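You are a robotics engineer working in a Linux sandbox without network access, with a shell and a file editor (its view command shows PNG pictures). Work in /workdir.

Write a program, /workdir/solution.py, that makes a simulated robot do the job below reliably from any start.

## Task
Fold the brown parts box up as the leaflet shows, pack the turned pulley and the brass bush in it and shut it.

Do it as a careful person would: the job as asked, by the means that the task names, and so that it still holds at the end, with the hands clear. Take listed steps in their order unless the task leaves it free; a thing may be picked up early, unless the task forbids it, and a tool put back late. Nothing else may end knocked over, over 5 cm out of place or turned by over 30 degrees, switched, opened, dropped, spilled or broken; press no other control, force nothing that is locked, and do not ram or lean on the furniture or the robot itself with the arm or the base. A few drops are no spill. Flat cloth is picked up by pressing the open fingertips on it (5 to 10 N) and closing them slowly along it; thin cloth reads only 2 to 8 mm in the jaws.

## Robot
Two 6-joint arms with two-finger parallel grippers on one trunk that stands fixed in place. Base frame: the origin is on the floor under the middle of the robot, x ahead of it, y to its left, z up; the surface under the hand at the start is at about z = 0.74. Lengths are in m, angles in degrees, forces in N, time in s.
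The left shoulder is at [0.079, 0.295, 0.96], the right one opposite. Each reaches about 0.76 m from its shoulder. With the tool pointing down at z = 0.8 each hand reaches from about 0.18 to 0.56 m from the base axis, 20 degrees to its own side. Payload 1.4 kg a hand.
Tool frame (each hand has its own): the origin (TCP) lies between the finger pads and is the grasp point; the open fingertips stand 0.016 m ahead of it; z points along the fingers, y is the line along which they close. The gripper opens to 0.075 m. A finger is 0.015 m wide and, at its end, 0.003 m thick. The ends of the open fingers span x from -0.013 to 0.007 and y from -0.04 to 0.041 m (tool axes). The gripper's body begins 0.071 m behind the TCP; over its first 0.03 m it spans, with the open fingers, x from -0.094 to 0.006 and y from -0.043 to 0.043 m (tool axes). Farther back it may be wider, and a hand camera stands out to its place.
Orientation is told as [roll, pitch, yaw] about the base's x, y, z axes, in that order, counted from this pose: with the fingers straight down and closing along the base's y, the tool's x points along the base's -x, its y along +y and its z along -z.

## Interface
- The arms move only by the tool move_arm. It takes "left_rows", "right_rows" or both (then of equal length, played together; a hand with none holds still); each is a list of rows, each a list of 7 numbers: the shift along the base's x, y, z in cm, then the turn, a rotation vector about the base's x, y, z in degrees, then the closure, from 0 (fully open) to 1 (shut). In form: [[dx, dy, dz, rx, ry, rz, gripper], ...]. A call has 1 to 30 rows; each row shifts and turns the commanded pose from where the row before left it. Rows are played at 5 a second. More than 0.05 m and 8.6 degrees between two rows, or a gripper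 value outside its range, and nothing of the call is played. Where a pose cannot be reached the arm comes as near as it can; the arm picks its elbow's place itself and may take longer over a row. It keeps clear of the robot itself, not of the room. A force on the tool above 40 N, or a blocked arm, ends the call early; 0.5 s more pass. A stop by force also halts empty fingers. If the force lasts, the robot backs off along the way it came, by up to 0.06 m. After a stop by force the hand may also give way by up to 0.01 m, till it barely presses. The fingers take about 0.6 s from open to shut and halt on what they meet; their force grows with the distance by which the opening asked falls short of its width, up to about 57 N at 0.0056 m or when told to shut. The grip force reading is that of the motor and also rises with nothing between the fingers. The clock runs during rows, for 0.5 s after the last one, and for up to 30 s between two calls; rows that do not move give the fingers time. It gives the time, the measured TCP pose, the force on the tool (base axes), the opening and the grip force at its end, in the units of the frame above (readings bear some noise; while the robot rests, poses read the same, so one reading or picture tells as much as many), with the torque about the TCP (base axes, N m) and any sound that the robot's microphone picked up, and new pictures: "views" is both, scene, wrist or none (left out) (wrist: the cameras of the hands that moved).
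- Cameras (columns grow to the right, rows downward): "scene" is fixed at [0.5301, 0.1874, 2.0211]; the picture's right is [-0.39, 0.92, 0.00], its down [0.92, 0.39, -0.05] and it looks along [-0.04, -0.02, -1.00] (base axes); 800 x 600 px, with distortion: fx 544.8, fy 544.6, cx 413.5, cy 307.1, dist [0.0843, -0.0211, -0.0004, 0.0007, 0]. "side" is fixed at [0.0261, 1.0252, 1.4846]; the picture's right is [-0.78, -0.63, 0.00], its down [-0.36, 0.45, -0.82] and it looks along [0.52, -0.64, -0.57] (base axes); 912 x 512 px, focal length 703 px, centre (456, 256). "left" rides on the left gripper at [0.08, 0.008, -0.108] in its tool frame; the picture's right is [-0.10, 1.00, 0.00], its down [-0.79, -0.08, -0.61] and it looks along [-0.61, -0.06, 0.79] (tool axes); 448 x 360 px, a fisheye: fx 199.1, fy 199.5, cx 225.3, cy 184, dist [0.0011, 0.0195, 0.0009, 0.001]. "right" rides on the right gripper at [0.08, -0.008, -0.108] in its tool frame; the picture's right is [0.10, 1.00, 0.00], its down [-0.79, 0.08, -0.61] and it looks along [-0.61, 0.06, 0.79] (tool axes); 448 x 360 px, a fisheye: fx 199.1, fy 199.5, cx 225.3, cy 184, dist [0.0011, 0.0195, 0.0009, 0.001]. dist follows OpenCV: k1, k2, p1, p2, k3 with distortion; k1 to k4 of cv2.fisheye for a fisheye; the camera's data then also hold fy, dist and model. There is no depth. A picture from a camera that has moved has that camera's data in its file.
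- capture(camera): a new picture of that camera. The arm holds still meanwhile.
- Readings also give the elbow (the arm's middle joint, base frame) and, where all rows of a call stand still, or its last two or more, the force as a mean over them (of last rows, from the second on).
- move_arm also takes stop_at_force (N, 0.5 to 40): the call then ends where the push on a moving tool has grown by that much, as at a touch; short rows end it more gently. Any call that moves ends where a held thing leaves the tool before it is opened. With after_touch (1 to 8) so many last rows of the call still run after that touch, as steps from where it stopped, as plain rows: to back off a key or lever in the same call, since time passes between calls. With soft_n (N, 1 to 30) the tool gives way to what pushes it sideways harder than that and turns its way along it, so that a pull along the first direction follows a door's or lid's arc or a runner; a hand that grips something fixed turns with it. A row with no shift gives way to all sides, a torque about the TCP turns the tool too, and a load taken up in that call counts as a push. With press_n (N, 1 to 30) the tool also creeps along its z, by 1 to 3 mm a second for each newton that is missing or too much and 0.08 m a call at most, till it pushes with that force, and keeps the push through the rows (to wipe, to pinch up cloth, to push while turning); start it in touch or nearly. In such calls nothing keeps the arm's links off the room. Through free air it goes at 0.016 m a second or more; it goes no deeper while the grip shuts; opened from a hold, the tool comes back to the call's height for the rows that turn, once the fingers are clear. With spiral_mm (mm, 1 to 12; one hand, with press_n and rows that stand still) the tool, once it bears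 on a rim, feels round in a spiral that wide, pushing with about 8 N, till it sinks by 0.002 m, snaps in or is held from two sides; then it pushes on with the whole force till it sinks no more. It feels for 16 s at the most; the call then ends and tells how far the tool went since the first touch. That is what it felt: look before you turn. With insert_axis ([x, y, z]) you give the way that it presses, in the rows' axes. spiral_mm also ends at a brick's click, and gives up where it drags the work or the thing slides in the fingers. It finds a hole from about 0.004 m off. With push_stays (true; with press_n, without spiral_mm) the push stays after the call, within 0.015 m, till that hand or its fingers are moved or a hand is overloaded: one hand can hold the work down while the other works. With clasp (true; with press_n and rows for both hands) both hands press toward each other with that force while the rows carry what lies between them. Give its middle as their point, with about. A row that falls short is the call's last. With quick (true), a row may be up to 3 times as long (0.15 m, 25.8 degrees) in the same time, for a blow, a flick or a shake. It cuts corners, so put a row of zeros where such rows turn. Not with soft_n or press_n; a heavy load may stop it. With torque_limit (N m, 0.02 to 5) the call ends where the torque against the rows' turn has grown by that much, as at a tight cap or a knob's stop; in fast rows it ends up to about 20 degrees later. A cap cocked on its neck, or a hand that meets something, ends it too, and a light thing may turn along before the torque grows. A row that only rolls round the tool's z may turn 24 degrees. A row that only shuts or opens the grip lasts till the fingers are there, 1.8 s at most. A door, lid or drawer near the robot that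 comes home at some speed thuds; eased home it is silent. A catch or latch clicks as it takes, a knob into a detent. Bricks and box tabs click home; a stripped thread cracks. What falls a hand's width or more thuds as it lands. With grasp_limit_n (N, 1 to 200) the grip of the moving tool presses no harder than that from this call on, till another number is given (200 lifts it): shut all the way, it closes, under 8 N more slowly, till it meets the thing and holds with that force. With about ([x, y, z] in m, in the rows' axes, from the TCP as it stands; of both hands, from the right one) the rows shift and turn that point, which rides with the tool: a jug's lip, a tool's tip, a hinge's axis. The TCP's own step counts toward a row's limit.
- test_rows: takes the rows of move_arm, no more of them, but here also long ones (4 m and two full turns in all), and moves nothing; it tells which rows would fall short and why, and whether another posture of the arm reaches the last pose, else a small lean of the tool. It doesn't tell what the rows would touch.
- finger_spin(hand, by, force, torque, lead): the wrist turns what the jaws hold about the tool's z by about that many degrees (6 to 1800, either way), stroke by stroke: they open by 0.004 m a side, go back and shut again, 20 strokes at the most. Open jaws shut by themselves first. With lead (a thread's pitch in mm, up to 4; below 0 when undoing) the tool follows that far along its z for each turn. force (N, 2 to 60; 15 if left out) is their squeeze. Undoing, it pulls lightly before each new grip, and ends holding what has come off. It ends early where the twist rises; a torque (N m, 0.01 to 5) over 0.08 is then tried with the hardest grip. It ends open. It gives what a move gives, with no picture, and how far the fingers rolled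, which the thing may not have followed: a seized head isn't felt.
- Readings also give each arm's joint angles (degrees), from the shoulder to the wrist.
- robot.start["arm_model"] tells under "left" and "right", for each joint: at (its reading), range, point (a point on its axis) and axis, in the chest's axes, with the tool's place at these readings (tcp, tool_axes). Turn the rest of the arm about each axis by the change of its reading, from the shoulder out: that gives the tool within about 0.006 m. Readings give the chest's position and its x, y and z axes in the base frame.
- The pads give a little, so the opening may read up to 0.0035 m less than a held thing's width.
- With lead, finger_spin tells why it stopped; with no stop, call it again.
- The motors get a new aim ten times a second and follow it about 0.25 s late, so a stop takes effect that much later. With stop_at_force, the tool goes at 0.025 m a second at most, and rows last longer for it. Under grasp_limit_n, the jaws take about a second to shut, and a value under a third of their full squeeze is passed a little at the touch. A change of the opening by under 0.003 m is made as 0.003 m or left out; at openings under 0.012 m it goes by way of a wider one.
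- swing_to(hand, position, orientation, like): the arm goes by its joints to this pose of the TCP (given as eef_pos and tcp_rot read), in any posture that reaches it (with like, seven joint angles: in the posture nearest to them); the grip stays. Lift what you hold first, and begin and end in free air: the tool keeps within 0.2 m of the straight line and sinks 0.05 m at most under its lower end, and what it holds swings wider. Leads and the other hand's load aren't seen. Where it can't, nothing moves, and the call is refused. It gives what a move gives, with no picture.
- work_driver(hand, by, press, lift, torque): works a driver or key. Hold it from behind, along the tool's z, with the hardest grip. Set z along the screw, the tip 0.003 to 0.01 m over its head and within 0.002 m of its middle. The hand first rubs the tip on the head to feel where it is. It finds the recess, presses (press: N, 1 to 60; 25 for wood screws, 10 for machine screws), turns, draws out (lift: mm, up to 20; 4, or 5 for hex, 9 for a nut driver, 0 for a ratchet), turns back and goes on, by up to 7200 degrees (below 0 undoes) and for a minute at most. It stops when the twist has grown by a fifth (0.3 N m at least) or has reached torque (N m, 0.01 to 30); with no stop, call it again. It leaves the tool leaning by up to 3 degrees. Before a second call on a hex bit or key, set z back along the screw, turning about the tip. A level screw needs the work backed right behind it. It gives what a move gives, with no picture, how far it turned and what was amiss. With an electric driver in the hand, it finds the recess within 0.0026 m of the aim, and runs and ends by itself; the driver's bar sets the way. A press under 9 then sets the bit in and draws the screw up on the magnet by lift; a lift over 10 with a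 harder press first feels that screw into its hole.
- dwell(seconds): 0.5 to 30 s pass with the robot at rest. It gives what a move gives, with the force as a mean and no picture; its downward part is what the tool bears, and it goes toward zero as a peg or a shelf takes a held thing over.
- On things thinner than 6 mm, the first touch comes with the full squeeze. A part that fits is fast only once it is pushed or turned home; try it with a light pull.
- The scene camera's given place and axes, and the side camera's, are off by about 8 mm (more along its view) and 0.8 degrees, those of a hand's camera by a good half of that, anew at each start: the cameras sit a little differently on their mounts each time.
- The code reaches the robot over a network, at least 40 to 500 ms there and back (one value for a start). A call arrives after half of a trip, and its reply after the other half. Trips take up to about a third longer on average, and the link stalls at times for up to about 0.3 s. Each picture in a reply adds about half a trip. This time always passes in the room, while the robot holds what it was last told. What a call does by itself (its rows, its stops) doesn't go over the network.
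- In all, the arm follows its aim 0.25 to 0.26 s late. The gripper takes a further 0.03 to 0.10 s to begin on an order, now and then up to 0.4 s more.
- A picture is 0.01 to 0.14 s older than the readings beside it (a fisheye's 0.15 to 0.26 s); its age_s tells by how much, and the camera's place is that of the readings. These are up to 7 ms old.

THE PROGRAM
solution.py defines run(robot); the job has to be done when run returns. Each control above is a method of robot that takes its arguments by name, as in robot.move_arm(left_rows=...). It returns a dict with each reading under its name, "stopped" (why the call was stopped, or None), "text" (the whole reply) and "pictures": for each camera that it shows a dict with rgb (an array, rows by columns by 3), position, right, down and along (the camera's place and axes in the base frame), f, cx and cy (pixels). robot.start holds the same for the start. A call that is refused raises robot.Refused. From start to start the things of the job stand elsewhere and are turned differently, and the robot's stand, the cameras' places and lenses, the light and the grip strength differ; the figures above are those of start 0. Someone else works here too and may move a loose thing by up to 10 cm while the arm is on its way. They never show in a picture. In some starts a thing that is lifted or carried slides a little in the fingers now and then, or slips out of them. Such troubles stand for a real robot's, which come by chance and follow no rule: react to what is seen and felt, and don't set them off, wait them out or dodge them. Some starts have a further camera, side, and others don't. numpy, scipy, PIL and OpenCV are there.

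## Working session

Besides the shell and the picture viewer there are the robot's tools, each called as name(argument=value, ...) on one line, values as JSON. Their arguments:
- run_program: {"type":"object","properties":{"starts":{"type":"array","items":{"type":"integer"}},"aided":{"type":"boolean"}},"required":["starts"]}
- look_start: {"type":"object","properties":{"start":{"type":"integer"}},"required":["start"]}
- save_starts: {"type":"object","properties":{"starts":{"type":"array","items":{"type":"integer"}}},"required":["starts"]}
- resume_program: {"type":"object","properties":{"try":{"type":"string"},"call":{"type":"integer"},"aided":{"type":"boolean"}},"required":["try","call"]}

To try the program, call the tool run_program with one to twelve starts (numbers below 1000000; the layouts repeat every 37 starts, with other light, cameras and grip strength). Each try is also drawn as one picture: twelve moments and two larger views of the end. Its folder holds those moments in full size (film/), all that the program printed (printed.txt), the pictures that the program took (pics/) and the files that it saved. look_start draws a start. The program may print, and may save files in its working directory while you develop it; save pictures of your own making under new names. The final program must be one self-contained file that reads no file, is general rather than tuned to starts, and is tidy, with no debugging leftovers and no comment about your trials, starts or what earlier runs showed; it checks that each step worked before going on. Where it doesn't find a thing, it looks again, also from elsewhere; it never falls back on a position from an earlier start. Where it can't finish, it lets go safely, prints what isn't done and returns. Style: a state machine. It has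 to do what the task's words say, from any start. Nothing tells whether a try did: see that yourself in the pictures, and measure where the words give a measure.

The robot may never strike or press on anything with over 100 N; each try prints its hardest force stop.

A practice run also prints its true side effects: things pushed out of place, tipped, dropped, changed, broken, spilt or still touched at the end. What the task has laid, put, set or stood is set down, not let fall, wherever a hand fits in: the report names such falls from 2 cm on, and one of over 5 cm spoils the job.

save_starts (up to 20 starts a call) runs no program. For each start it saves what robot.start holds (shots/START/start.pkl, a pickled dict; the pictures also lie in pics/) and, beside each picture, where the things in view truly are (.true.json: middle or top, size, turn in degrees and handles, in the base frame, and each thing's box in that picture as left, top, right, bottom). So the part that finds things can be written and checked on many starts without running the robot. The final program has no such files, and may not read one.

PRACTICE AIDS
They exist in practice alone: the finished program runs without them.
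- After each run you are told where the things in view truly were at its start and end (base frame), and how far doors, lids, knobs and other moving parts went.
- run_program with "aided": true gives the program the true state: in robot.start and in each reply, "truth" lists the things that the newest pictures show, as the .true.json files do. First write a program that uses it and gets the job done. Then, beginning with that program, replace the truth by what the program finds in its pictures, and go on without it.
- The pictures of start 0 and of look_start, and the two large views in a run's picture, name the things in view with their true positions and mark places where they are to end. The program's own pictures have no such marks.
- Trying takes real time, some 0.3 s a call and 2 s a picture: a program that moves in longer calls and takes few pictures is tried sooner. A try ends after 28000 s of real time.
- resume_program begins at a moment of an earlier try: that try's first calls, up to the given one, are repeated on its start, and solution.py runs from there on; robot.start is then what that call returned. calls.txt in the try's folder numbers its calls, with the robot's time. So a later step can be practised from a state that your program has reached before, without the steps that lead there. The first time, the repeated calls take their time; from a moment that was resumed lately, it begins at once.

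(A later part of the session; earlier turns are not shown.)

run_program(starts=[3922,3923,3924,3927,3931,3933,3935,3945,3951,3954,3955,3957], aided=true)

```text
start 3922: the program ran to its end; ended at 1435 s after 676 calls; force stops 0; side effects: none; picture: runs/137_start3922/film.png
truly, at the start (base frame, m): brown parts box middle [0.43, 0.181, 0.741], turned -91.0 degrees; turned pulley middle [0.38, -0.016, 0.748], turned 135.0 degrees; brown parts box inside top [0.432, 0.181, 0.743], turned -91.0 degrees; brass bush middle [0.573, -0.073, 0.749], turned -153.0 degrees; brown parts box front wall middle [0.339, 0.182, 0.741], turned to -0.0 degrees (shut 90.0, open 0.0); brown parts box wall top middle [0.307, 0.182, 0.741], turned to -0.0 degrees (shut 90.0, open 0.0); brown parts box inner wall middle [0.275, 0.183, 0.741], turned to -0.0 degrees (shut 90.0, open 0.0); brown parts box left front ear middle [0.344, 0.302, 0.741], turned to -0.0 degrees (shut 90.0, open 0.0); brown parts box right front ear middle [0.341, 0.061, 0.741], turned to -0.0 degrees (shut 90.0, open 0.0); brown parts box left side middle [0.432, 0.301, 0.741], turned to -0.0 degrees (shut 90.0, open 0.0); brown parts box right side middle [0.429, 0.06, 0.741], turned to -0.0 degrees (shut 90.0, open 0.0); brown parts box back wall middle [0.521, 0.18, 0.741], turned to -0.0 degrees (shut 90.0, open 0.0); brown parts box left back ear middle [0.519, 0.3, 0.741], turned to 0.0 degrees (shut 90.0, open 0.0); brown parts box right back ear middle [0.516, 0.059, 0.741], turned to 0.0 degrees (shut 90.0, open 0.0); brown parts box lid middle [0.607, 0.178, 0.741], turned to -0.0 degrees (shut 90.0, open 0.0); brown parts box left lid wing middle [0.611, 0.286, 0.741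], turned to 0.0 degrees (shut 90.0, open 0.0)
truly, at the end (base frame, m): brown parts box middle [0.355, -0.063, 0.741], turned -1.0 degrees; turned pulley middle [0.313, -0.059, 0.751], turned 44.0 degrees; brown parts box inside top [0.355, -0.061, 0.743], turned -1.0 degrees; brass bush middle [0.38, -0.064, 0.752], turned -177.0 degrees; brown parts box left front ear middle [0.292, -0.12, 0.77], turned to 89.6 degrees (shut 90.0, open 0.0); brown parts box wall top middle [0.354, -0.121, 0.8], turned to 90.3 degrees (shut 90.0, open 0.0); brown parts box front wall middle [0.354, -0.124, 0.771], turned to 89.5 degrees (shut 90.0, open 0.0); brown parts box inner wall middle [0.354, -0.117, 0.771], turned to 89.0 degrees (shut 90.0, open 0.0); brown parts box lid flap middle [0.354, -0.113, 0.775], turned to 87.7 degrees (shut 90.0, open 0.0); brown parts box right front ear middle [0.416, -0.122, 0.771], turned to 89.6 degrees (shut 90.0, open 0.0); brown parts box left side middle [0.263, -0.061, 0.771], turned to 90.1 degrees (shut 90.0, open 0.0); brown parts box left lid wing middle [0.268, -0.057, 0.779], turned to 91.6 degrees (shut 90.0, open 0.0); brown parts box left back ear middle [0.294, -0.003, 0.77], turned to 89.5 degrees (shut 90.0, open 0.0); brown parts box lid middle [0.355, -0.055, 0.8], turned to 92.1 degrees (shut 90.0, open 0.0); brown parts box back wall middle [0.356, 0.0, 0.771], turned to 87.8 degrees (shut 90.0, open 0.0); brown parts box right back ear middle [0.418, -0.005, 0.771], turned to 89.5 degrees (shut 90.0, open 0.0)
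truly, parts that move: brown parts box front wall turns from 90 (shut) to 0 (open) degrees: -0 at the start, -0.2 to 90.4 on the way, 89.5 at the end; brown parts box wall top turns from 90 (shut) to 0 (open) degrees: -0 at the start, -0 to 97.4 on the way, 90.3 at the end; brown parts box inner wall turns from 90 (shut) to 0 (open) degrees: -0 at the start, -0 to 109.6 on the way, 89 at the end; brown parts box left front ear turns from 90 (shut) to 0 (open) degrees: -0 at the start, -32.2 to 139.4 on the way, 89.6 at the end; brown parts box right front ear turns from 90 (shut) to 0 (open) degrees: -0 at the start, -39.1 to 139.9 on the way, 89.6 at the end; brown parts box left side turns from 90 (shut) to 0 (open) degrees: -0 at the start, -0 to 148 on the way, 90.1 at the end; brown parts box right side turns from 90 (shut) to 0 (open) degrees: -0 at the start, -0 to 149.8 on the way, 89.6 at the end; brown parts box back wall turns from 90 (shut) to 0 (open) degrees: -0 at the start, -2.1 to 90.4 on the way, 87.8 at the end
back_wall: the jaws have missed the front wall
back_wall: the jaws have missed the front wall
back_wall: the jaws have missed the front wall
back_wall: the jaws have missed the front wall
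back_wall: the jaws have missed the front wall
The box is folded, packed and shut.

start 3923: the program ran to its end; ended at 1305 s after 600 calls; force stops 0; side effects: none; picture: runs/137_start3923/film.png
truly, at the start (base frame, m): brown parts box middle [0.42, 0.079, 0.741], turned -121.0 degrees; turned pulley middle [0.302, -0.2, 0.748], turned 146.0 degrees; brown parts box inside top [0.421, 0.078, 0.743], turned -121.0 degrees; brass bush middle [0.331, -0.103, 0.749], turned 164.0 degrees; brown parts box front wall middle [0.342, 0.127, 0.741], turned to -0.0 degrees (shut 90.0, open 0.0); brown parts box wall top middle [0.315, 0.143, 0.741], turned to -0.0 degrees (shut 90.0, open 0.0); brown parts box inner wall middle [0.287, 0.16, 0.741], turned to -0.0 degrees (shut 90.0, open 0.0); brown parts box left front ear middle [0.408, 0.228, 0.741], turned to -0.0 degrees (shut 90.0, open 0.0); brown parts box left side middle [0.483, 0.182, 0.741], turned to -0.0 degrees (shut 90.0, open 0.0); brown parts box right back ear middle [0.431, -0.069, 0.741], turned to 0.0 degrees (shut 90.0, open 0.0); brown parts box right side middle [0.356, -0.024, 0.741], turned to -0.0 degrees (shut 90.0, open 0.0); brown parts box right front ear middle [0.282, 0.022, 0.741], turned to -0.0 degrees (shut 90.0, open 0.0); brown parts box right lid wing middle [0.516, -0.106, 0.741], turned to 0.0 degrees (shut 90.0, open 0.0); brown parts box back wall middle [0.497, 0.032, 0.741], turned to -0.0 degrees (shut 90.0, open 0.0); brown parts box left back ear middle [0.557, 0.136, 0.741], turned to 0.0 degrees (shut 90.0, open 0.0); brown parts box lid middle [0.57, -0.013, 0.741], turned to -0.0 degrees (shut 90.0, open 0.0)
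truly, at the end (base frame, m): brown parts box middle [0.351, -0.057, 0.741], turned -1.0 degrees; turned pulley middle [0.315, -0.058, 0.751], turned 128.0 degrees; brown parts box inside top [0.351, -0.055, 0.743], turned -1.0 degrees; brown parts box left front ear middle [0.288, -0.114, 0.771], turned to 89.6 degrees (shut 90.0, open 0.0); brown parts box wall top middle [0.35, -0.115, 0.8], turned to 88.1 degrees (shut 90.0, open 0.0); brown parts box front wall middle [0.35, -0.118, 0.771], turned to 89.5 degrees (shut 90.0, open 0.0); brown parts box inner wall middle [0.35, -0.111, 0.771], turned to 91.2 degrees (shut 90.0, open 0.0); brown parts box lid flap middle [0.35, -0.107, 0.775], turned to 87.5 degrees (shut 90.0, open 0.0); brown parts box right front ear middle [0.412, -0.116, 0.77], turned to 89.6 degrees (shut 90.0, open 0.0); brown parts box left side middle [0.259, -0.055, 0.771], turned to 89.3 degrees (shut 90.0, open 0.0); brown parts box left back ear middle [0.289, 0.003, 0.771], turned to 89.5 degrees (shut 90.0, open 0.0); brown parts box left lid wing middle [0.264, -0.051, 0.778], turned to 90.5 degrees (shut 90.0, open 0.0); brown parts box back wall middle [0.352, 0.006, 0.771], turned to 87.8 degrees (shut 90.0, open 0.0); brown parts box lid middle [0.351, -0.049, 0.799], turned to 92.3 degrees (shut 90.0, open 0.0); brown parts box right back ear middle [0.414, 0.001, 0.77], turned to 89.5 degrees (shut 90.0, open 0.0); brown parts box right lid wing middle [0.437, -0.053, 0.779], turned to 92.3 degrees (shut 90.0, open 0.0)
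truly, parts that move: brown parts box front wall turns from 90 (shut) to 0 (open) degrees: -0 at the start, -0.3 to 90.9 on the way, 89.5 at the end; brown parts box wall top turns from 90 (shut) to 0 (open) degrees: -0 at the start, -0 to 97.6 on the way, 88.1 at the end; brown parts box inner wall turns from 90 (shut) to 0 (open) degrees: -0 at the start, -0 to 105.5 on the way, 91.2 at the end; brown parts box left front ear turns from 90 (shut) to 0 (open) degrees: -0 at the start, -33.4 to 139.3 on the way, 89.6 at the end; brown parts box left side turns from 90 (shut) to 0 (open) degrees: -0 at the start, -0 to 148.3 on the way, 89.3 at the end; brown parts box right back ear turns from 90 (shut) to 0 (open) degrees: 0 at the start, -47 to 147.8 on the way, 89.5 at the end; brown parts box right side turns from 90 (shut) to 0 (open) degrees: -0 at the start, -0 to 151.8 on the way, 90.2 at the end; brown parts box right front ear turns from 90 (shut) to 0 (open) degrees: -0 at the start, -47 to 139.5 on the way, 89.6 at the end
clear: the part slipped out of the fingers
The box is folded, packed and shut.

start 3924: the program ran to its end; ended at 1090 s after 483 calls; force stops 0; side effects: none; picture: runs/137_start3924/film.png
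truly, at the start (base frame, m): brown parts box middle [0.345, 0.261, 0.741], turned 23.0 degrees; turned pulley middle [0.274, -0.133, 0.748], turned -126.0 degrees; brown parts box inside top [0.345, 0.263, 0.743], turned 23.0 degrees; brass bush middle [0.373, 0.022, 0.749], turned 128.0 degrees; brown parts box back wall middle [0.31, 0.345, 0.741], turned to -0.0 degrees (shut 90.0, open 0.0); brown parts box left side middle [0.234, 0.215, 0.741], turned to -0.0 degrees (shut 90.0, open 0.0); brown parts box left back ear middle [0.2, 0.296, 0.741], turned to 0.0 degrees (shut 90.0, open 0.0); brown parts box front wall middle [0.38, 0.178, 0.741], turned to -0.0 degrees (shut 90.0, open 0.0); brown parts box left front ear middle [0.268, 0.134, 0.741], turned to -0.0 degrees (shut 90.0, open 0.0); brown parts box lid middle [0.277, 0.424, 0.741], turned to -0.0 degrees (shut 90.0, open 0.0); brown parts box left lid wing middle [0.177, 0.385, 0.741], turned to 0.0 degrees (shut 90.0, open 0.0); brown parts box wall top middle [0.393, 0.148, 0.741], turned to -0.0 degrees (shut 90.0, open 0.0); brown parts box right side middle [0.456, 0.308, 0.741], turned to -0.0 degrees (shut 90.0, open 0.0); brown parts box right back ear middle [0.422, 0.389, 0.741], turned to 0.0 degrees (shut 90.0, open 0.0); brown parts box inner wall middle [0.405, 0.118, 0.741], turned to -0.0 degrees (shut 90.0, open 0.0); brown parts box right lid wing middle [0.376, 0.468, 0.741], turned to 0.0 degrees (shut 90.0, open 0.0)
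truly, at the end (base frame, m): brown parts box middle [0.36, -0.022, 0.742], turned 0.0 degrees; turned pulley middle [0.417, -0.34, 0.748], turned 162.0 degrees; brown parts box inside top [0.36, -0.02, 0.743], turned 0.0 degrees; brass bush middle [0.554, -0.221, 0.749], turned 44.0 degrees; brown parts box lid flap middle [0.359, 0.235, 0.742], turned to 0.2 degrees (shut 90.0, open 0.0); brown parts box left front ear middle [0.298, -0.08, 0.771], turned to 89.6 degrees (shut 90.0, open 0.0); brown parts box wall top middle [0.36, -0.08, 0.799], turned to 90.5 degrees (shut 90.0, open 0.0); brown parts box front wall middle [0.36, -0.084, 0.771], turned to 89.5 degrees (shut 90.0, open 0.0); brown parts box left lid wing middle [0.252, 0.157, 0.742], turned to 0.3 degrees (shut 90.0, open 0.0); brown parts box inner wall middle [0.36, -0.076, 0.771], turned to 88.8 degrees (shut 90.0, open 0.0); brown parts box right front ear middle [0.423, -0.08, 0.771], turned to 89.6 degrees (shut 90.0, open 0.0); brown parts box lid middle [0.359, 0.154, 0.741], turned to 0.0 degrees (shut 90.0, open 0.0); brown parts box left side middle [0.268, -0.022, 0.771], turned to 89.5 degrees (shut 90.0, open 0.0)
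truly, parts that move: brown parts box back wall turns from 90 (shut) to 0 (open) degrees: -0 at the start, -1.2 to 1 on the way, -0 at the end; brown parts box left side turns from 90 (shut) to 0 (open) degrees: -0 at the start, -0 to 147.2 on the way, 89.5 at the end; brown parts box left back ear turns from 90 (shut) to 0 (open) degrees: 0 at the start, -28.5 to 147.1 on the way, 86.6 at the end; brown parts box front wall turns from 90 (shut) to 0 (open) degrees: -0 at the start, -0.1 to 90.4 on the way, 89.5 at the end; brown parts box left front ear turns from 90 (shut) to 0 (open) degrees: -0 at the start, -28.6 to 140.1 on the way, 89.6 at the end; brown parts box lid turns from 90 (shut) to 0 (open) degrees: -0 at the start, -0.1 to 1.3 on the way, 0 at the end; brown parts box left lid wing turns from 90 (shut) to 0 (open) degrees: 0 at the start, 0 to 0.4 on the way, 0.3 at the end; brown parts box wall top turns from 90 (shut) to 0 (open) degrees: -0 at the start, -0.1 to 97.3 on the way, 90.5 at the end
back_wall: the jaws have missed the front wall
back_wall: the jaws have missed the front wall
back_wall: the jaws have missed the front wall
back_wall: the jaws have missed the front wall
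back_wall: the jaws have missed the front wall
back_wall: the jaws have missed the front wall
Stopped at the step "back_wall": the box is not folded, the parts are not packed and the box is not shut.

start 3927: the program ran to its end; ended at 1524 s after 655 calls; force stops 0; side effects: none; picture: runs/137_start3927/film.png
truly, at the start (base frame, m): brown parts box middle [0.424, 0.133, 0.741], turned -138.0 degrees; turned pulley middle [0.353, -0.094, 0.748], turned -40.0 degrees; brown parts box inside top [0.425, 0.132, 0.743], turned -138.0 degrees; brass bush middle [0.314, -0.29, 0.749], turned -77.0 degrees; brown parts box right front ear middle [0.276, 0.118, 0.741], turned to -0.0 degrees (shut 90.0, open 0.0); brown parts box right side middle [0.334, 0.053, 0.741], turned to -0.0 degrees (shut 90.0, open 0.0); brown parts box front wall middle [0.363, 0.201, 0.741], turned to -0.0 degrees (shut 90.0, open 0.0); brown parts box wall top middle [0.342, 0.225, 0.741], turned to -0.0 degrees (shut 90.0, open 0.0); brown parts box right back ear middle [0.392, -0.013, 0.741], turned to 0.0 degrees (shut 90.0, open 0.0); brown parts box inner wall middle [0.321, 0.249, 0.741], turned to -0.0 degrees (shut 90.0, open 0.0); brown parts box back wall middle [0.484, 0.065, 0.741], turned to -0.0 degrees (shut 90.0, open 0.0); brown parts box right lid wing middle [0.463, -0.072, 0.741], turned to 0.0 degrees (shut 90.0, open 0.0); brown parts box left front ear middle [0.455, 0.279, 0.741], turned to -0.0 degrees (shut 90.0, open 0.0); brown parts box left side middle [0.514, 0.214, 0.741], turned to -0.0 degrees (shut 90.0, open 0.0); brown parts box lid middle [0.541, 0.002, 0.741], turned to -0.0 degrees (shut 90.0, open 0.0); brown parts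 box left back ear middle [0.572, 0.148, 0.741], turned to 0.0 degrees (shut 90.0, open 0.0)
truly, at the end (base frame, m): brown parts box middle [0.351, -0.072, 0.741], turned 8.0 degrees; turned pulley middle [0.315, -0.078, 0.751], turned -67.0 degrees; brown parts box inside top [0.351, -0.07, 0.743], turned 8.0 degrees; brass bush middle [0.373, -0.069, 0.752], turned -66.0 degrees; brown parts box left front ear middle [0.298, -0.138, 0.771], turned to 89.6 degrees (shut 90.0, open 0.0); brown parts box wall top middle [0.36, -0.13, 0.8], turned to 80.5 degrees (shut 90.0, open 0.0); brown parts box front wall middle [0.36, -0.133, 0.771], turned to 89.6 degrees (shut 90.0, open 0.0); brown parts box inner wall middle [0.359, -0.126, 0.772], turned to 98.7 degrees (shut 90.0, open 0.0); brown parts box lid flap middle [0.358, -0.122, 0.776], turned to 88.0 degrees (shut 90.0, open 0.0); brown parts box left side middle [0.261, -0.085, 0.771], turned to 89.5 degrees (shut 90.0, open 0.0); brown parts box left lid wing middle [0.265, -0.08, 0.779], turned to 89.9 degrees (shut 90.0, open 0.0); brown parts box right front ear middle [0.421, -0.121, 0.77], turned to 89.6 degrees (shut 90.0, open 0.0); brown parts box lid middle [0.35, -0.065, 0.8], turned to 91.8 degrees (shut 90.0, open 0.0); brown parts box back wall middle [0.343, -0.01, 0.771], turned to 87.8 degrees (shut 90.0, open 0.0); brown parts box left back ear middle [0.281, -0.023, 0.771], turned to 89.5 degrees (shut 90.0, open 0.0); brown parts box right back ear middle [0.404, -0.005, 0.77], turned to 89.5 degrees (shut 90.0, open 0.0)
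truly, parts that move: brown parts box right front ear turns from 90 (shut) to 0 (open) degrees: -0 at the start, -34.9 to 139.7 on the way, 89.6 at the end; brown parts box right side turns from 90 (shut) to 0 (open) degrees: -0 at the start, -0 to 148.7 on the way, 90.8 at the end; brown parts box front wall turns from 90 (shut) to 0 (open) degrees: -0 at the start, -0.1 to 90.9 on the way, 89.6 at the end; brown parts box wall top turns from 90 (shut) to 0 (open) degrees: -0 at the start, -0.1 to 97.5 on the way, 80.5 at the end; brown parts box right back ear turns from 90 (shut) to 0 (open) degrees: 0 at the start, -34.8 to 147.6 on the way, 89.5 at the end; brown parts box inner wall turns from 90 (shut) to 0 (open) degrees: -0 at the start, -0 to 111 on the way, 98.7 at the end; brown parts box back wall turns from 90 (shut) to 0 (open) degrees: -0 at the start, -1 to 90.4 on the way, 87.8 at the end; brown parts box right lid wing turns from 90 (shut) to 0 (open) degrees: 0 at the start, 0 to 156.5 on the way, 91.8 at the end
clear: the part slipped out of the fingers
pack: the part slipped out of the fingers
The box is folded, packed and shut.

start 3931: the program ran to its end; ended at 1350 s after 589 calls; force stops 0; side effects: none; picture: runs/137_start3931/film.png
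truly, at the start (base frame, m): brown parts box middle [0.305, 0.063, 0.741], turned -118.0 degrees; turned pulley middle [0.337, -0.215, 0.748], turned 130.0 degrees; brown parts box inside top [0.307, 0.062, 0.743], turned -118.0 degrees; brass bush middle [0.198, -0.162, 0.749], turned 167.0 degrees; brown parts box front wall middle [0.225, 0.105, 0.741], turned to -0.0 degrees (shut 90.0, open 0.0); brown parts box right side middle [0.249, -0.044, 0.741], turned to -0.0 degrees (shut 90.0, open 0.0); brown parts box wall top middle [0.197, 0.12, 0.741], turned to -0.0 degrees (shut 90.0, open 0.0); brown parts box right front ear middle [0.172, -0.003, 0.741], turned to -0.0 degrees (shut 90.0, open 0.0); brown parts box back wall middle [0.386, 0.02, 0.741], turned to -0.0 degrees (shut 90.0, open 0.0); brown parts box inner wall middle [0.168, 0.135, 0.741], turned to -0.0 degrees (shut 90.0, open 0.0); brown parts box right back ear middle [0.327, -0.085, 0.741], turned to 0.0 degrees (shut 90.0, open 0.0); brown parts box left side middle [0.362, 0.169, 0.741], turned to -0.0 degrees (shut 90.0, open 0.0); brown parts box left front ear middle [0.284, 0.21, 0.741], turned to -0.0 degrees (shut 90.0, open 0.0); brown parts box left back ear middle [0.439, 0.128, 0.741], turned to 0.0 degrees (shut 90.0, open 0.0); brown parts box lid middle [0.461, -0.02, 0.741], turned to -0.0 degrees (shut 90.0, open 0.0); brown parts box right lid wing middle [0.413, -0.116, 0.741], turned to 0.0 degrees (shut 90.0, open 0.0)
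truly, at the end (base frame, m): brown parts box middle [0.356, -0.062, 0.741], turned 1.0 degrees; turned pulley middle [0.317, -0.062, 0.751], turned 110.0 degrees; brown parts box inside top [0.355, -0.06, 0.743], turned 1.0 degrees; brown parts box left front ear middle [0.294, -0.121, 0.771], turned to 89.6 degrees (shut 90.0, open 0.0); brown parts box wall top middle [0.357, -0.12, 0.8], turned to 80.0 degrees (shut 90.0, open 0.0); brown parts box front wall middle [0.357, -0.124, 0.771], turned to 89.6 degrees (shut 90.0, open 0.0); brown parts box inner wall middle [0.356, -0.117, 0.772], turned to 99.2 degrees (shut 90.0, open 0.0); brown parts box lid flap middle [0.356, -0.112, 0.777], turned to 88.5 degrees (shut 90.0, open 0.0); brown parts box left lid wing middle [0.269, -0.059, 0.78], turned to 91.0 degrees (shut 90.0, open 0.0); brown parts box left side middle [0.264, -0.063, 0.771], turned to 89.8 degrees (shut 90.0, open 0.0); brown parts box lid middle [0.355, -0.055, 0.8], turned to 91.3 degrees (shut 90.0, open 0.0); brown parts box left back ear middle [0.292, -0.004, 0.771], turned to 89.5 degrees (shut 90.0, open 0.0); brown parts box back wall middle [0.354, 0.001, 0.771], turned to 87.8 degrees (shut 90.0, open 0.0); brown parts box right back ear middle [0.417, -0.002, 0.771], turned to 89.5 degrees (shut 90.0, open 0.0); brown parts box right lid wing middle [0.442, -0.056, 0.78], turned to 90.7 degrees (shut 90.0, open 0.0); brown parts box right side middle [0.447, -0.06, 0.771], turned to 89.6 degrees (shut 90.0, open 0.0)
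truly, parts that move: brown parts box front wall turns from 90 (shut) to 0 (open) degrees: -0 at the start, -0.4 to 90.4 on the way, 89.6 at the end; brown parts box right side turns from 90 (shut) to 0 (open) degrees: -0 at the start, -0 to 148 on the way, 89.6 at the end; brown parts box wall top turns from 90 (shut) to 0 (open) degrees: -0 at the start, -0 to 96.7 on the way, 80 at the end; brown parts box right front ear turns from 90 (shut) to 0 (open) degrees: -0 at the start, -32.3 to 139.3 on the way, 89.6 at the end; brown parts box back wall turns from 90 (shut) to 0 (open) degrees: -0 at the start, -0.9 to 90.4 on the way, 87.8 at the end; brown parts box inner wall turns from 90 (shut) to 0 (open) degrees: -0 at the start, -0 to 110.2 on the way, 99.2 at the end; brown parts box right back ear turns from 90 (shut) to 0 (open) degrees: 0 at the start, -32.2 to 148.6 on the way, 89.5 at the end; brown parts box left side turns from 90 (shut) to 0 (open) degrees: -0 at the start, -0 to 148.4 on the way, 89.8 at the end
The box is folded, packed and shut.

start 3933: the program ran to its end; ended at 1543 s after 651 calls; force stops 0; side effects: none; picture: runs/137_start3933/film.png
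truly, at the start (base frame, m): brown parts box middle [0.454, 0.127, 0.741], turned -170.0 degrees; turned pulley middle [0.592, -0.205, 0.748], turned 77.0 degrees; brown parts box inside top [0.454, 0.126, 0.743], turned -170.0 degrees; brass bush middle [0.383, -0.175, 0.749], turned -36.0 degrees; brown parts box right side middle [0.335, 0.106, 0.741], turned to -0.0 degrees (shut 90.0, open 0.0); brown parts box right back ear middle [0.351, 0.02, 0.741], turned to 0.0 degrees (shut 90.0, open 0.0); brown parts box right front ear middle [0.32, 0.193, 0.741], turned to -0.0 degrees (shut 90.0, open 0.0); brown parts box right lid wing middle [0.379, -0.068, 0.741], turned to 0.0 degrees (shut 90.0, open 0.0); brown parts box lid flap middle [0.499, -0.126, 0.741], turned to -0.0 degrees (shut 90.0, open 0.0); brown parts box back wall middle [0.47, 0.038, 0.741], turned to -0.0 degrees (shut 90.0, open 0.0); brown parts box front wall middle [0.438, 0.217, 0.741], turned to -0.0 degrees (shut 90.0, open 0.0); brown parts box wall top middle [0.433, 0.249, 0.741], turned to -0.0 degrees (shut 90.0, open 0.0); brown parts box lid middle [0.485, -0.046, 0.741], turned to -0.0 degrees (shut 90.0, open 0.0); brown parts box inner wall middle [0.427, 0.28, 0.741], turned to -0.0 degrees (shut 90.0, open 0.0); brown parts box left side middle [0.573, 0.148, 0.741], turned to -0.0 degrees (shut 90.0, open 0.0); brown parts box left back ear middle [0.588, 0.062, 0.741], turned to 0.0 degrees (shut 90.0, open 0.0)
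truly, at the end (base frame, m): brown parts box middle [0.367, -0.054, 0.741], turned 0.0 degrees; turned pulley middle [0.33, -0.053, 0.751], turned 118.0 degrees; brown parts box inside top [0.367, -0.053, 0.743], turned 0.0 degrees; brass bush middle [0.392, -0.053, 0.752], turned -81.0 degrees; brown parts box left front ear middle [0.305, -0.113, 0.771], turned to 89.6 degrees (shut 90.0, open 0.0); brown parts box wall top middle [0.367, -0.113, 0.8], turned to 81.3 degrees (shut 90.0, open 0.0); brown parts box front wall middle [0.367, -0.116, 0.771], turned to 89.6 degrees (shut 90.0, open 0.0); brown parts box inner wall middle [0.367, -0.109, 0.772], turned to 98.0 degrees (shut 90.0, open 0.0); brown parts box lid flap middle [0.367, -0.105, 0.776], turned to 88.2 degrees (shut 90.0, open 0.0); brown parts box right front ear middle [0.43, -0.112, 0.771], turned to 89.6 degrees (shut 90.0, open 0.0); brown parts box left side middle [0.275, -0.055, 0.771], turned to 90.0 degrees (shut 90.0, open 0.0); brown parts box left lid wing middle [0.28, -0.051, 0.779], turned to 91.6 degrees (shut 90.0, open 0.0); brown parts box left back ear middle [0.304, 0.004, 0.771], turned to 89.5 degrees (shut 90.0, open 0.0); brown parts box back wall middle [0.367, 0.008, 0.771], turned to 87.8 degrees (shut 90.0, open 0.0); brown parts box lid middle [0.367, -0.047, 0.8], turned to 91.6 degrees (shut 90.0, open 0.0); brown parts box right back ear middle [0.429, 0.004, 0.771], turned to 89.5 degrees (shut 90.0, open 0.0)
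truly, parts that move: brown parts box right side turns from 90 (shut) to 0 (open) degrees: -0 at the start, -0 to 147.5 on the way, 89.5 at the end; brown parts box right back ear turns from 90 (shut) to 0 (open) degrees: 0 at the start, -29.9 to 148.4 on the way, 89.5 at the end; brown parts box right front ear turns from 90 (shut) to 0 (open) degrees: -0 at the start, -29.9 to 139.1 on the way, 89.6 at the end; brown parts box right lid wing turns from 90 (shut) to 0 (open) degrees: 0 at the start, -0.2 to 157.4 on the way, 92 at the end; brown parts box lid flap turns from 90 (shut) to 0 (open) degrees: -0 at the start, -20 to 108.3 on the way, 88.2 at the end; brown parts box back wall turns from 90 (shut) to 0 (open) degrees: -0 at the start, -1.5 to 90.4 on the way, 87.8 at the end; brown parts box front wall turns from 90 (shut) to 0 (open) degrees: -0 at the start, -0.8 to 90.5 on the way, 89.6 at the end; brown parts box wall top turns from 90 (shut) to 0 (open) degrees: -0 at the start, -0 to 97.5 on the way, 81.3 at the end
wings_and_flap: the left wing has sprung back
wings_and_flap: the left hand has missed the card
The box is folded, packed and shut.

start 3935: the program ran to its end; ended at 1414 s after 663 calls; force stops 1, the hardest at 40 N; side effects: none; picture: runs/137_start3935/film.png
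truly, at the start (base frame, m): brown parts box middle [0.301, 0.072, 0.741], turned -72.0 degrees; turned pulley middle [0.217, -0.124, 0.748], turned -10.0 degrees; brown parts box inside top [0.302, 0.072, 0.743], turned -72.0 degrees; brass bush middle [0.335, -0.186, 0.749], turned -178.0 degrees; brown parts box front wall middle [0.214, 0.043, 0.741], turned to -0.0 degrees (shut 90.0, open 0.0); brown parts box wall top middle [0.184, 0.033, 0.741], turned to -0.0 degrees (shut 90.0, open 0.0); brown parts box left side middle [0.263, 0.186, 0.741], turned to -0.0 degrees (shut 90.0, open 0.0); brown parts box left front ear middle [0.18, 0.159, 0.741], turned to -0.0 degrees (shut 90.0, open 0.0); brown parts box inner wall middle [0.153, 0.023, 0.741], turned to -0.0 degrees (shut 90.0, open 0.0); brown parts box back wall middle [0.387, 0.1, 0.741], turned to -0.0 degrees (shut 90.0, open 0.0); brown parts box right front ear middle [0.255, -0.07, 0.741], turned to -0.0 degrees (shut 90.0, open 0.0); brown parts box right side middle [0.338, -0.043, 0.741], turned to -0.0 degrees (shut 90.0, open 0.0); brown parts box left back ear middle [0.346, 0.213, 0.741], turned to 0.0 degrees (shut 90.0, open 0.0); brown parts box right back ear middle [0.422, -0.015, 0.741], turned to 0.0 degrees (shut 90.0, open 0.0); brown parts box lid middle [0.468, 0.127, 0.741], turned to -0.0 degrees (shut 90.0, open 0.0); brown parts box left lid wing middle [0.437, 0.23, 0.741], turned to 0.0 degrees (shut 90.0, open 0.0)
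truly, at the end (base frame, m): brown parts box middle [0.356, -0.065, 0.741], turned 0.0 degrees; turned pulley middle [0.318, -0.064, 0.751], turned -58.0 degrees; brown parts box inside top [0.356, -0.063, 0.743], turned 0.0 degrees; brass bush middle [0.379, -0.065, 0.752], turned 163.0 degrees; brown parts box left front ear middle [0.293, -0.123, 0.77], turned to 89.6 degrees (shut 90.0, open 0.0); brown parts box wall top middle [0.355, -0.124, 0.8], turned to 84.3 degrees (shut 90.0, open 0.0); brown parts box front wall middle [0.355, -0.127, 0.771], turned to 89.5 degrees (shut 90.0, open 0.0); brown parts box inner wall middle [0.355, -0.12, 0.772], turned to 94.9 degrees (shut 90.0, open 0.0); brown parts box lid flap middle [0.355, -0.115, 0.775], turned to 87.7 degrees (shut 90.0, open 0.0); brown parts box left side middle [0.264, -0.065, 0.771], turned to 90.1 degrees (shut 90.0, open 0.0); brown parts box left lid wing middle [0.269, -0.06, 0.779], turned to 91.2 degrees (shut 90.0, open 0.0); brown parts box right front ear middle [0.417, -0.124, 0.771], turned to 89.6 degrees (shut 90.0, open 0.0); brown parts box left back ear middle [0.294, -0.006, 0.77], turned to 89.5 degrees (shut 90.0, open 0.0); brown parts box lid middle [0.356, -0.058, 0.8], turned to 92.1 degrees (shut 90.0, open 0.0); brown parts box back wall middle [0.356, -0.002, 0.771], turned to 87.8 degrees (shut 90.0, open 0.0); brown parts box right back ear middle [0.418, -0.007, 0.771], turned to 89.5 degrees (shut 90.0, open 0.0)
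truly, parts that move: brown parts box front wall turns from 90 (shut) to 0 (open) degrees: -0 at the start, -0.2 to 90.5 on the way, 89.5 at the end; brown parts box wall top turns from 90 (shut) to 0 (open) degrees: -0 at the start, -0 to 97.3 on the way, 84.3 at the end; brown parts box left side turns from 90 (shut) to 0 (open) degrees: -0 at the start, -0 to 147.7 on the way, 90.1 at the end; brown parts box left front ear turns from 90 (shut) to 0 (open) degrees: -0 at the start, -31 to 139.8 on the way, 89.6 at the end; brown parts box inner wall turns from 90 (shut) to 0 (open) degrees: -0 at the start, -0 to 107.9 on the way, 94.9 at the end; brown parts box back wall turns from 90 (shut) to 0 (open) degrees: -0 at the start, -0.9 to 90.4 on the way, 87.8 at the end; brown parts box right front ear turns from 90 (shut) to 0 (open) degrees: -0 at the start, -30.8 to 140.2 on the way, 89.6 at the end; brown parts box right side turns from 90 (shut) to 0 (open) degrees: -0 at the start, -0 to 147.7 on the way, 89.7 at the end
clear: stopped in row 2 (right hand): the force on the tool passed its limit at 40 N (the readings are from after the stop); the commanded pose is now the measured one
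wings_and_flap: the left wing has sprung back
wings_and_flap: the left hand has missed the card
The box is folded, packed and shut.

start 3945: the program ran to its end; ended at 1138 s after 467 calls; force stops 0; side effects: none; picture: runs/137_start3945/film.png
truly, at the start (base frame, m): brown parts box middle [0.489, 0.135, 0.741], turned -160.0 degrees; turned pulley middle [0.27, -0.162, 0.748], turned 169.0 degrees; brown parts box inside top [0.49, 0.133, 0.743], turned -160.0 degrees; brass bush middle [0.367, -0.254, 0.749], turned -71.0 degrees; brown parts box right front ear middle [0.346, 0.177, 0.741], turned to -0.0 degrees (shut 90.0, open 0.0); brown parts box right side middle [0.376, 0.094, 0.741], turned to -0.0 degrees (shut 90.0, open 0.0); brown parts box front wall middle [0.458, 0.22, 0.741], turned to -0.0 degrees (shut 90.0, open 0.0); brown parts box wall top middle [0.447, 0.251, 0.741], turned to -0.0 degrees (shut 90.0, open 0.0); brown parts box inner wall middle [0.437, 0.281, 0.741], turned to -0.0 degrees (shut 90.0, open 0.0); brown parts box right lid wing middle [0.449, -0.07, 0.741], turned to 0.0 degrees (shut 90.0, open 0.0); brown parts box right back ear middle [0.406, 0.012, 0.741], turned to 0.0 degrees (shut 90.0, open 0.0); brown parts box back wall middle [0.52, 0.05, 0.741], turned to -0.0 degrees (shut 90.0, open 0.0); brown parts box left front ear middle [0.573, 0.258, 0.741], turned to -0.0 degrees (shut 90.0, open 0.0); brown parts box lid flap middle [0.577, -0.107, 0.741], turned to -0.0 degrees (shut 90.0, open 0.0); brown parts box left side middle [0.603, 0.176, 0.741], turned to -0.0 degrees (shut 90.0, open 0.0); brown parts box lid middle [0.549, -0.031, 0.741], turned to -0.0 degrees (shut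 90.0, open 0.0)
truly, at the end (base frame, m): brown parts box middle [0.362, -0.019, 0.742], turned 1.0 degrees; turned pulley middle [0.339, -0.35, 0.748], turned 97.0 degrees; brown parts box inside top [0.362, -0.017, 0.743], turned 1.0 degrees; brass bush middle [0.42, -0.338, 0.749], turned -81.0 degrees; brown parts box lid flap middle [0.36, 0.238, 0.742], turned to 0.0 degrees (shut 90.0, open 0.0); brown parts box left lid wing middle [0.253, 0.159, 0.742], turned to 0.3 degrees (shut 90.0, open 0.0); brown parts box lid middle [0.36, 0.157, 0.742], turned to 0.1 degrees (shut 90.0, open 0.0); brown parts box left front ear middle [0.3, -0.078, 0.771], turned to 89.6 degrees (shut 90.0, open 0.0); brown parts box wall top middle [0.362, -0.077, 0.8], turned to 88.9 degrees (shut 90.0, open 0.0)
truly, parts that move: brown parts box right front ear turns from 90 (shut) to 0 (open) degrees: -0 at the start, -27 to 139.6 on the way, 89.6 at the end; brown parts box right side turns from 90 (shut) to 0 (open) degrees: -0 at the start, -0 to 146.1 on the way, 89.4 at the end; brown parts box front wall turns from 90 (shut) to 0 (open) degrees: -0 at the start, -0.1 to 90.8 on the way, 89.5 at the end; brown parts box wall top turns from 90 (shut) to 0 (open) degrees: -0 at the start, -0 to 97.4 on the way, 88.9 at the end; brown parts box inner wall turns from 90 (shut) to 0 (open) degrees: -0 at the start, -0 to 110.2 on the way, 90.4 at the end; brown parts box right lid wing turns from 90 (shut) to 0 (open) degrees: 0 at the start, 0 to 0.3 on the way, 0.2 at the end; brown parts box right back ear turns from 90 (shut) to 0 (open) degrees: 0 at the start, -26.9 to 147.3 on the way, 86.7 at the end; brown parts box back wall turns from 90 (shut) to 0 (open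) degrees: -0 at the start, -1.6 to 0.7 on the way, -0 at the end
back_wall: the jaws have missed the front wall
back_wall: the jaws have missed the front wall
back_wall: the jaws have missed the front wall
back_wall: the jaws have missed the front wall
back_wall: the jaws have missed the front wall
back_wall: the jaws have missed the front wall
Stopped at the step "back_wall": the box is not folded, the parts are not packed and the box is not shut.

start 3951: the program ran to its end; ended at 1563 s after 600 calls; force stops 0; side effects: none; picture: runs/137_start3951/film.png
truly, at the start (base frame, m): brown parts box middle [0.38, -0.04, 0.741], turned -109.0 degrees; turned pulley middle [0.439, -0.313, 0.748], turned -30.0 degrees; brown parts box inside top [0.381, -0.04, 0.743], turned -109.0 degrees; brass bush middle [0.318, -0.257, 0.749], turned 129.0 degrees; leaflet middle [0.524, 0.401, 0.873], turned -104.0 degrees; brown parts box right back ear middle [0.423, -0.182, 0.741], turned to 0.0 degrees (shut 90.0, open 0.0); brown parts box right side middle [0.34, -0.154, 0.741], turned to -0.0 degrees (shut 90.0, open 0.0); brown parts box left front ear middle [0.337, 0.103, 0.741], turned to -0.0 degrees (shut 90.0, open 0.0); brown parts box right lid wing middle [0.513, -0.201, 0.741], turned to 0.0 degrees (shut 90.0, open 0.0); brown parts box right front ear middle [0.257, -0.124, 0.741], turned to -0.0 degrees (shut 90.0, open 0.0); brown parts box left side middle [0.42, 0.074, 0.741], turned to -0.0 degrees (shut 90.0, open 0.0); brown parts box back wall middle [0.466, -0.07, 0.741], turned to -0.0 degrees (shut 90.0, open 0.0); brown parts box lid middle [0.546, -0.098, 0.741], turned to -0.0 degrees (shut 90.0, open 0.0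); brown parts box inner wall middle [0.234, 0.012, 0.741], turned to -0.0 degrees (shut 90.0, open 0.0); brown parts box wall top middle [0.264, 0.001, 0.741], turned to -0.0 degrees (shut 90.0, open 0.0); brown parts box front wall middle [0.294, -0.01, 0.741], turned to -0.0 degrees (shut 90.0, open 0.0)
truly, at the end (base frame, m): brown parts box middle [0.292, 0.007, 0.742], turned -2.0 degrees; turned pulley middle [0.457, -0.354, 0.748], turned -35.0 degrees; brown parts box inside top [0.292, 0.008, 0.744], turned -2.0 degrees; brass bush middle [0.365, -0.381, 0.749], turned 80.0 degrees; brown parts box lid flap middle [0.302, 0.255, 0.788], turned to 1.0 degrees (shut 90.0, open 0.0); brown parts box left lid wing middle [0.192, 0.188, 0.757], turned to -14.0 degrees (shut 90.0, open 0.0); leaflet middle [0.525, 0.404, 0.873], turned -105.0 degrees; brown parts box lid middle [0.299, 0.18, 0.761], turned to 20.9 degrees (shut 90.0, open 0.0); brown parts box right lid wing middle [0.407, 0.178, 0.762], turned to 0.2 degrees (shut 90.0, open 0.0); brown parts box back wall middle [0.296, 0.097, 0.742], turned to -1.6 degrees (shut 90.0, open 0.0); brown parts box left back ear middle [0.232, 0.069, 0.772], turned to 86.9 degrees (shut 90.0, open 0.0)
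truly, parts that move: brown parts box right back ear turns from 90 (shut) to 0 (open) degrees: 0 at the start, -53.2 to 147 on the way, 86.4 at the end; brown parts box right side turns from 90 (shut) to 0 (open) degrees: -0 at the start, -0 to 153.6 on the way, 90 at the end; brown parts box left front ear turns from 90 (shut) to 0 (open) degrees: -0 at the start, -30.6 to 139.6 on the way, 89.6 at the end; brown parts box right lid wing turns from 90 (shut) to 0 (open) degrees: 0 at the start, 0 to 0.3 on the way, 0.2 at the end; brown parts box right front ear turns from 90 (shut) to 0 (open) degrees: -0 at the start, -53.2 to 139.4 on the way, 89.6 at the end; brown parts box left side turns from 90 (shut) to 0 (open) degrees: -0 at the start, -0 to 147.6 on the way, 89.3 at the end; brown parts box back wall turns from 90 (shut) to 0 (open) degrees: -0 at the start, -8.1 to 12.4 on the way, -1.6 at the end; brown parts box lid turns from 90 (shut) to 0 (open) degrees: -0 at the start, -3.1 to 48.5 on the way, 20.9 at the end
back_wall: the back wall does not stay up
back_wall: the back wall does not stay up
back_wall: the back wall does not stay up
back_wall: the back wall does not stay up
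back_wall: the back wall does not stay up
back_wall: the back wall does not stay up
Stopped at the step "back_wall": the box is not folded, the parts are not packed and the box is not shut.

start 3954: the program ran to its end; ended at 1524 s after 698 calls; force stops 0; side effects: none; picture: runs/137_start3954/film.png
truly, at the start (base frame, m): brown parts box middle [0.348, 0.081, 0.741], turned -154.0 degrees; turned pulley middle [0.266, -0.115, 0.748], turned 175.0 degrees; brown parts box inside top [0.349, 0.08, 0.743], turned -154.0 degrees; brass bush middle [0.245, -0.22, 0.749], turned -103.0 degrees; brown parts box front wall middle [0.308, 0.163, 0.741], turned to -0.0 degrees (shut 90.0, open 0.0); brown parts box wall top middle [0.293, 0.192, 0.741], turned to -0.0 degrees (shut 90.0, open 0.0); brown parts box right side middle [0.24, 0.028, 0.741], turned to -0.0 degrees (shut 90.0, open 0.0); brown parts box back wall middle [0.388, 0.0, 0.741], turned to -0.0 degrees (shut 90.0, open 0.0); brown parts box right front ear middle [0.201, 0.106, 0.741], turned to -0.0 degrees (shut 90.0, open 0.0); brown parts box inner wall middle [0.279, 0.22, 0.741], turned to -0.0 degrees (shut 90.0, open 0.0); brown parts box left side middle [0.456, 0.135, 0.741], turned to -0.0 degrees (shut 90.0, open 0.0); brown parts box right back ear middle [0.279, -0.051, 0.741], turned to 0.0 degrees (shut 90.0, open 0.0); brown parts box left front ear middle [0.417, 0.213, 0.741], turned to -0.0 degrees (shut 90.0, open 0.0); brown parts box right lid wing middle [0.33, -0.127, 0.741], turned to 0.0 degrees (shut 90.0, open 0.0); brown parts box left back ear middle [0.495, 0.056, 0.741], turned to 0.0 degrees (shut 90.0, open 0.0); brown parts box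 lid middle [0.426, -0.077, 0.741], turned to -0.0 degrees (shut 90.0, open 0.0)
truly, at the end (base frame, m): brown parts box middle [0.359, -0.064, 0.741], turned 0.0 degrees; turned pulley middle [0.321, -0.06, 0.751], turned 81.0 degrees; brown parts box inside top [0.359, -0.062, 0.743], turned 0.0 degrees; brown parts box left front ear middle [0.296, -0.122, 0.771], turned to 89.6 degrees (shut 90.0, open 0.0); brown parts box wall top middle [0.358, -0.122, 0.8], turned to 80.4 degrees (shut 90.0, open 0.0); brown parts box front wall middle [0.358, -0.126, 0.771], turned to 89.6 degrees (shut 90.0, open 0.0); brown parts box inner wall middle [0.358, -0.118, 0.772], turned to 98.8 degrees (shut 90.0, open 0.0); brown parts box lid flap middle [0.358, -0.114, 0.775], turned to 87.8 degrees (shut 90.0, open 0.0); brown parts box right front ear middle [0.421, -0.123, 0.771], turned to 89.6 degrees (shut 90.0, open 0.0); brown parts box left side middle [0.267, -0.063, 0.771], turned to 89.8 degrees (shut 90.0, open 0.0); brown parts box left lid wing middle [0.272, -0.059, 0.779], turned to 90.9 degrees (shut 90.0, open 0.0); leaflet middle [0.598, 0.38, 0.873], turned -85.0 degrees; brown parts box left back ear middle [0.297, -0.005, 0.771], turned to 89.5 degrees (shut 90.0, open 0.0); brown parts box lid middle [0.359, -0.057, 0.8], turned to 92.0 degrees (shut 90.0, open 0.0); brown parts box back wall middle [0.359, -0.001, 0.771], turned to 87.8 degrees (shut 90.0, open 0.0); brown parts box right back ear middle [0.422, -0.006, 0.771], turned to 89.5 degrees (shut 90.0, open 0.0)
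truly, parts that move: brown parts box front wall turns from 90 (shut) to 0 (open) degrees: -0 at the start, -0.4 to 90.5 on the way, 89.6 at the end; brown parts box wall top turns from 90 (shut) to 0 (open) degrees: -0 at the start, -0 to 97.4 on the way, 80.4 at the end; brown parts box right side turns from 90 (shut) to 0 (open) degrees: -0 at the start, -0 to 149.2 on the way, 89.9 at the end; brown parts box back wall turns from 90 (shut) to 0 (open) degrees: -0 at the start, -0.9 to 90.4 on the way, 87.8 at the end; brown parts box right front ear turns from 90 (shut) to 0 (open) degrees: -0 at the start, -37.1 to 139.8 on the way, 89.6 at the end; brown parts box inner wall turns from 90 (shut) to 0 (open) degrees: -0 at the start, -0 to 109.8 on the way, 98.8 at the end; brown parts box left side turns from 90 (shut) to 0 (open) degrees: -0 at the start, -0 to 147.1 on the way, 89.8 at the end; brown parts box right back ear turns from 90 (shut) to 0 (open) degrees: 0 at the start, -37 to 147.3 on the way, 89.5 at the end
clear: the part slipped out of the fingers
ears: the left hand cannot turn the left back ear
ears: the left hand cannot turn the left back ear
The box is folded, packed and shut.

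start 3955: the program ran to its end; ended at 1014 s after 470 calls; force stops 0; side effects: none; picture: runs/137_start3955/film.png
truly, at the start (base frame, m): brown parts box middle [0.395, 0.28, 0.741], turned -104.0 degrees; turned pulley middle [0.448, -0.018, 0.748], turned 142.0 degrees; brown parts box inside top [0.396, 0.279, 0.743], turned -104.0 degrees; brass bush middle [0.287, 0.01, 0.749], turned -122.0 degrees; brown parts box front wall middle [0.307, 0.302, 0.741], turned to -0.0 degrees (shut 90.0, open 0.0); brown parts box wall top middle [0.275, 0.31, 0.741], turned to -0.0 degrees (shut 90.0, open 0.0); brown parts box right front ear middle [0.281, 0.184, 0.741], turned to -0.0 degrees (shut 90.0, open 0.0); brown parts box inner wall middle [0.244, 0.317, 0.741], turned to -0.0 degrees (shut 90.0, open 0.0); brown parts box right side middle [0.366, 0.163, 0.741], turned to -0.0 degrees (shut 90.0, open 0.0); brown parts box left front ear middle [0.339, 0.418, 0.741], turned to -0.0 degrees (shut 90.0, open 0.0); brown parts box back wall middle [0.483, 0.258, 0.741], turned to -0.0 degrees (shut 90.0, open 0.0); brown parts box left side middle [0.424, 0.397, 0.741], turned to -0.0 degrees (shut 90.0, open 0.0); brown parts box right back ear middle [0.451, 0.142, 0.741], turned to 0.0 degrees (shut 90.0, open 0.0); brown parts box left back ear middle [0.509, 0.375, 0.741], turned to 0.0 degrees (shut 90.0, open 0.0); brown parts box lid middle [0.566, 0.237, 0.741], turned to -0.0 degrees (shut 90.0, open 0.0); brown parts box right lid wing middle [0.542, 0.132, 0.741], turned to 0.0 degrees (shut 90.0, open 0.0)
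truly, at the end (base frame, m): brown parts box middle [0.354, -0.03, 0.742], turned 0.0 degrees; turned pulley middle [0.544, -0.231, 0.748], turned 113.0 degrees; brown parts box inside top [0.354, -0.029, 0.743], turned 0.0 degrees; brass bush middle [0.322, -0.355, 0.749], turned 173.0 degrees; brown parts box lid flap middle [0.355, 0.227, 0.742], turned to 0.1 degrees (shut 90.0, open 0.0); brown parts box left lid wing middle [0.247, 0.149, 0.742], turned to 0.2 degrees (shut 90.0, open 0.0); brown parts box lid middle [0.355, 0.146, 0.742], turned to 0.0 degrees (shut 90.0, open 0.0); brown parts box left front ear middle [0.291, -0.089, 0.771], turned to 89.6 degrees (shut 90.0, open 0.0); brown parts box wall top middle [0.354, -0.089, 0.8], turned to 86.7 degrees (shut 90.0, open 0.0); brown parts box front wall middle [0.354, -0.092, 0.771], turned to 89.5 degrees (shut 90.0, open 0.0)
truly, parts that move: brown parts box front wall turns from 90 (shut) to 0 (open) degrees: -0 at the start, -0.1 to 90.4 on the way, 89.5 at the end; brown parts box wall top turns from 90 (shut) to 0 (open) degrees: -0 at the start, -0 to 97.3 on the way, 86.7 at the end; brown parts box right front ear turns from 90 (shut) to 0 (open) degrees: -0 at the start, -32.1 to 139.7 on the way, 89.6 at the end; brown parts box inner wall turns from 90 (shut) to 0 (open) degrees: -0 at the start, -0 to 110 on the way, 92.6 at the end; brown parts box right side turns from 90 (shut) to 0 (open) degrees: -0 at the start, -0 to 148 on the way, 89.1 at the end; brown parts box left front ear turns from 90 (shut) to 0 (open) degrees: -0 at the start, -29.7 to 140 on the way, 89.6 at the end; brown parts box back wall turns from 90 (shut) to 0 (open) degrees: -0 at the start, -1.5 to 1.8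 on the way, -0.1 at the end; brown parts box left side turns from 90 (shut) to 0 (open) degrees: -0 at the start, -0 to 147.5 on the way, 89.1 at the end
back_wall: the jaws have missed the front wall
back_wall: the jaws have missed the front wall
back_wall: the jaws have missed the front wall
back_wall: the jaws have missed the front wall
back_wall: the jaws have missed the front wall
back_wall: the jaws have missed the front wall
Stopped at the step "back_wall": the box is not folded, the parts are not packed and the box is not shut.

start 3957: the program ran to its end; ended at 1406 s after 616 calls; force stops 0; side effects: none; picture: runs/137_start3957/film.png
truly, at the start (base frame, m): brown parts box middle [0.384, 0.216, 0.741], turned 42.0 degrees; turned pulley middle [0.222, -0.009, 0.748], turned -163.0 degrees; brown parts box inside top [0.383, 0.217, 0.743], turned 42.0 degrees; brass bush middle [0.395, -0.088, 0.749], turned -38.0 degrees; brown parts box back wall middle [0.323, 0.283, 0.741], turned to -0.0 degrees (shut 90.0, open 0.0); brown parts box right back ear middle [0.414, 0.362, 0.741], turned to 0.0 degrees (shut 90.0, open 0.0); brown parts box lid middle [0.265, 0.346, 0.741], turned to -0.0 degrees (shut 90.0, open 0.0); brown parts box right side middle [0.473, 0.297, 0.741], turned to -0.0 degrees (shut 90.0, open 0.0); brown parts box right lid wing middle [0.343, 0.421, 0.741], turned to 0.0 degrees (shut 90.0, open 0.0); brown parts box left back ear middle [0.236, 0.199, 0.741], turned to 0.0 degrees (shut 90.0, open 0.0); brown parts box front wall middle [0.446, 0.149, 0.741], turned to -0.0 degrees (shut 90.0, open 0.0); brown parts box left side middle [0.295, 0.134, 0.741], turned to -0.0 degrees (shut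 90.0, open 0.0); brown parts box left lid wing middle [0.184, 0.275, 0.741], turned to 0.0 degrees (shut 90.0, open 0.0); brown parts box right front ear middle [0.532, 0.233, 0.741], turned to -0.0 degrees (shut 90.0, open 0.0); brown parts box lid flap middle [0.211, 0.405, 0.741], turned to -0.0 degrees (shut 90.0, open 0.0); brown parts box wall top middle [0.468, 0.125, 0.741], turned to -0.0 degrees (shut 90.0, open 0.0)
truly, at the end (base frame, m): brown parts box middle [0.367, -0.061, 0.741], turned 1.0 degrees; turned pulley middle [0.327, -0.066, 0.751], turned 162.0 degrees; brown parts box inside top [0.367, -0.06, 0.743], turned 1.0 degrees; brass bush middle [0.391, -0.063, 0.752], turned -73.0 degrees; brown parts box left front ear middle [0.305, -0.121, 0.771], turned to 89.6 degrees (shut 90.0, open 0.0); brown parts box wall top middle [0.367, -0.12, 0.8], turned to 85.2 degrees (shut 90.0, open 0.0); brown parts box front wall middle [0.367, -0.123, 0.771], turned to 89.5 degrees (shut 90.0, open 0.0); brown parts box inner wall middle [0.367, -0.116, 0.771], turned to 94.1 degrees (shut 90.0, open 0.0); brown parts box lid flap middle [0.367, -0.112, 0.774], turned to 87.2 degrees (shut 90.0, open 0.0); brown parts box right front ear middle [0.429, -0.119, 0.77], turned to 89.6 degrees (shut 90.0, open 0.0); brown parts box left side middle [0.275, -0.062, 0.771], turned to 89.4 degrees (shut 90.0, open 0.0); brown parts box left lid wing middle [0.28, -0.058, 0.778], turned to 90.8 degrees (shut 90.0, open 0.0); brown parts box lid middle [0.367, -0.054, 0.799], turned to 92.6 degrees (shut 90.0, open 0.0); brown parts box left back ear middle [0.304, -0.004, 0.771], turned to 89.5 degrees (shut 90.0, open 0.0); brown parts box back wall middle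 [0.366, 0.001, 0.771], turned to 87.8 degrees (shut 90.0, open 0.0); brown parts box right back ear middle [0.428, -0.002, 0.77], turned to 89.5 degrees (shut 90.0, open 0.0)
truly, parts that move: brown parts box back wall turns from 90 (shut) to 0 (open) degrees: -0 at the start, -1 to 90.4 on the way, 87.8 at the end; brown parts box right back ear turns from 90 (shut) to 0 (open) degrees: 0 at the start, -27 to 147.6 on the way, 89.5 at the end; brown parts box lid turns from 90 (shut) to 0 (open) degrees: -0 at the start, -0.1 to 92.6 on the way, 92.6 at the end; brown parts box right side turns from 90 (shut) to 0 (open) degrees: -0 at the start, -0 to 146.2 on the way, 90.4 at the end; brown parts box right lid wing turns from 90 (shut) to 0 (open) degrees: 0 at the start, 0 to 156.6 on the way, 92.3 at the end; brown parts box left back ear turns from 90 (shut) to 0 (open) degrees: 0 at the start, -29.1 to 148.2 on the way, 89.5 at the end; brown parts box front wall turns from 90 (shut) to 0 (open) degrees: -0 at the start, -0.1 to 90.5 on the way, 89.5 at the end; brown parts box left side turns from 90 (shut) to 0 (open) degrees: -0 at the start, -0 to 147.3 on the way, 89.4 at the end
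The box is folded, packed and shut.
```

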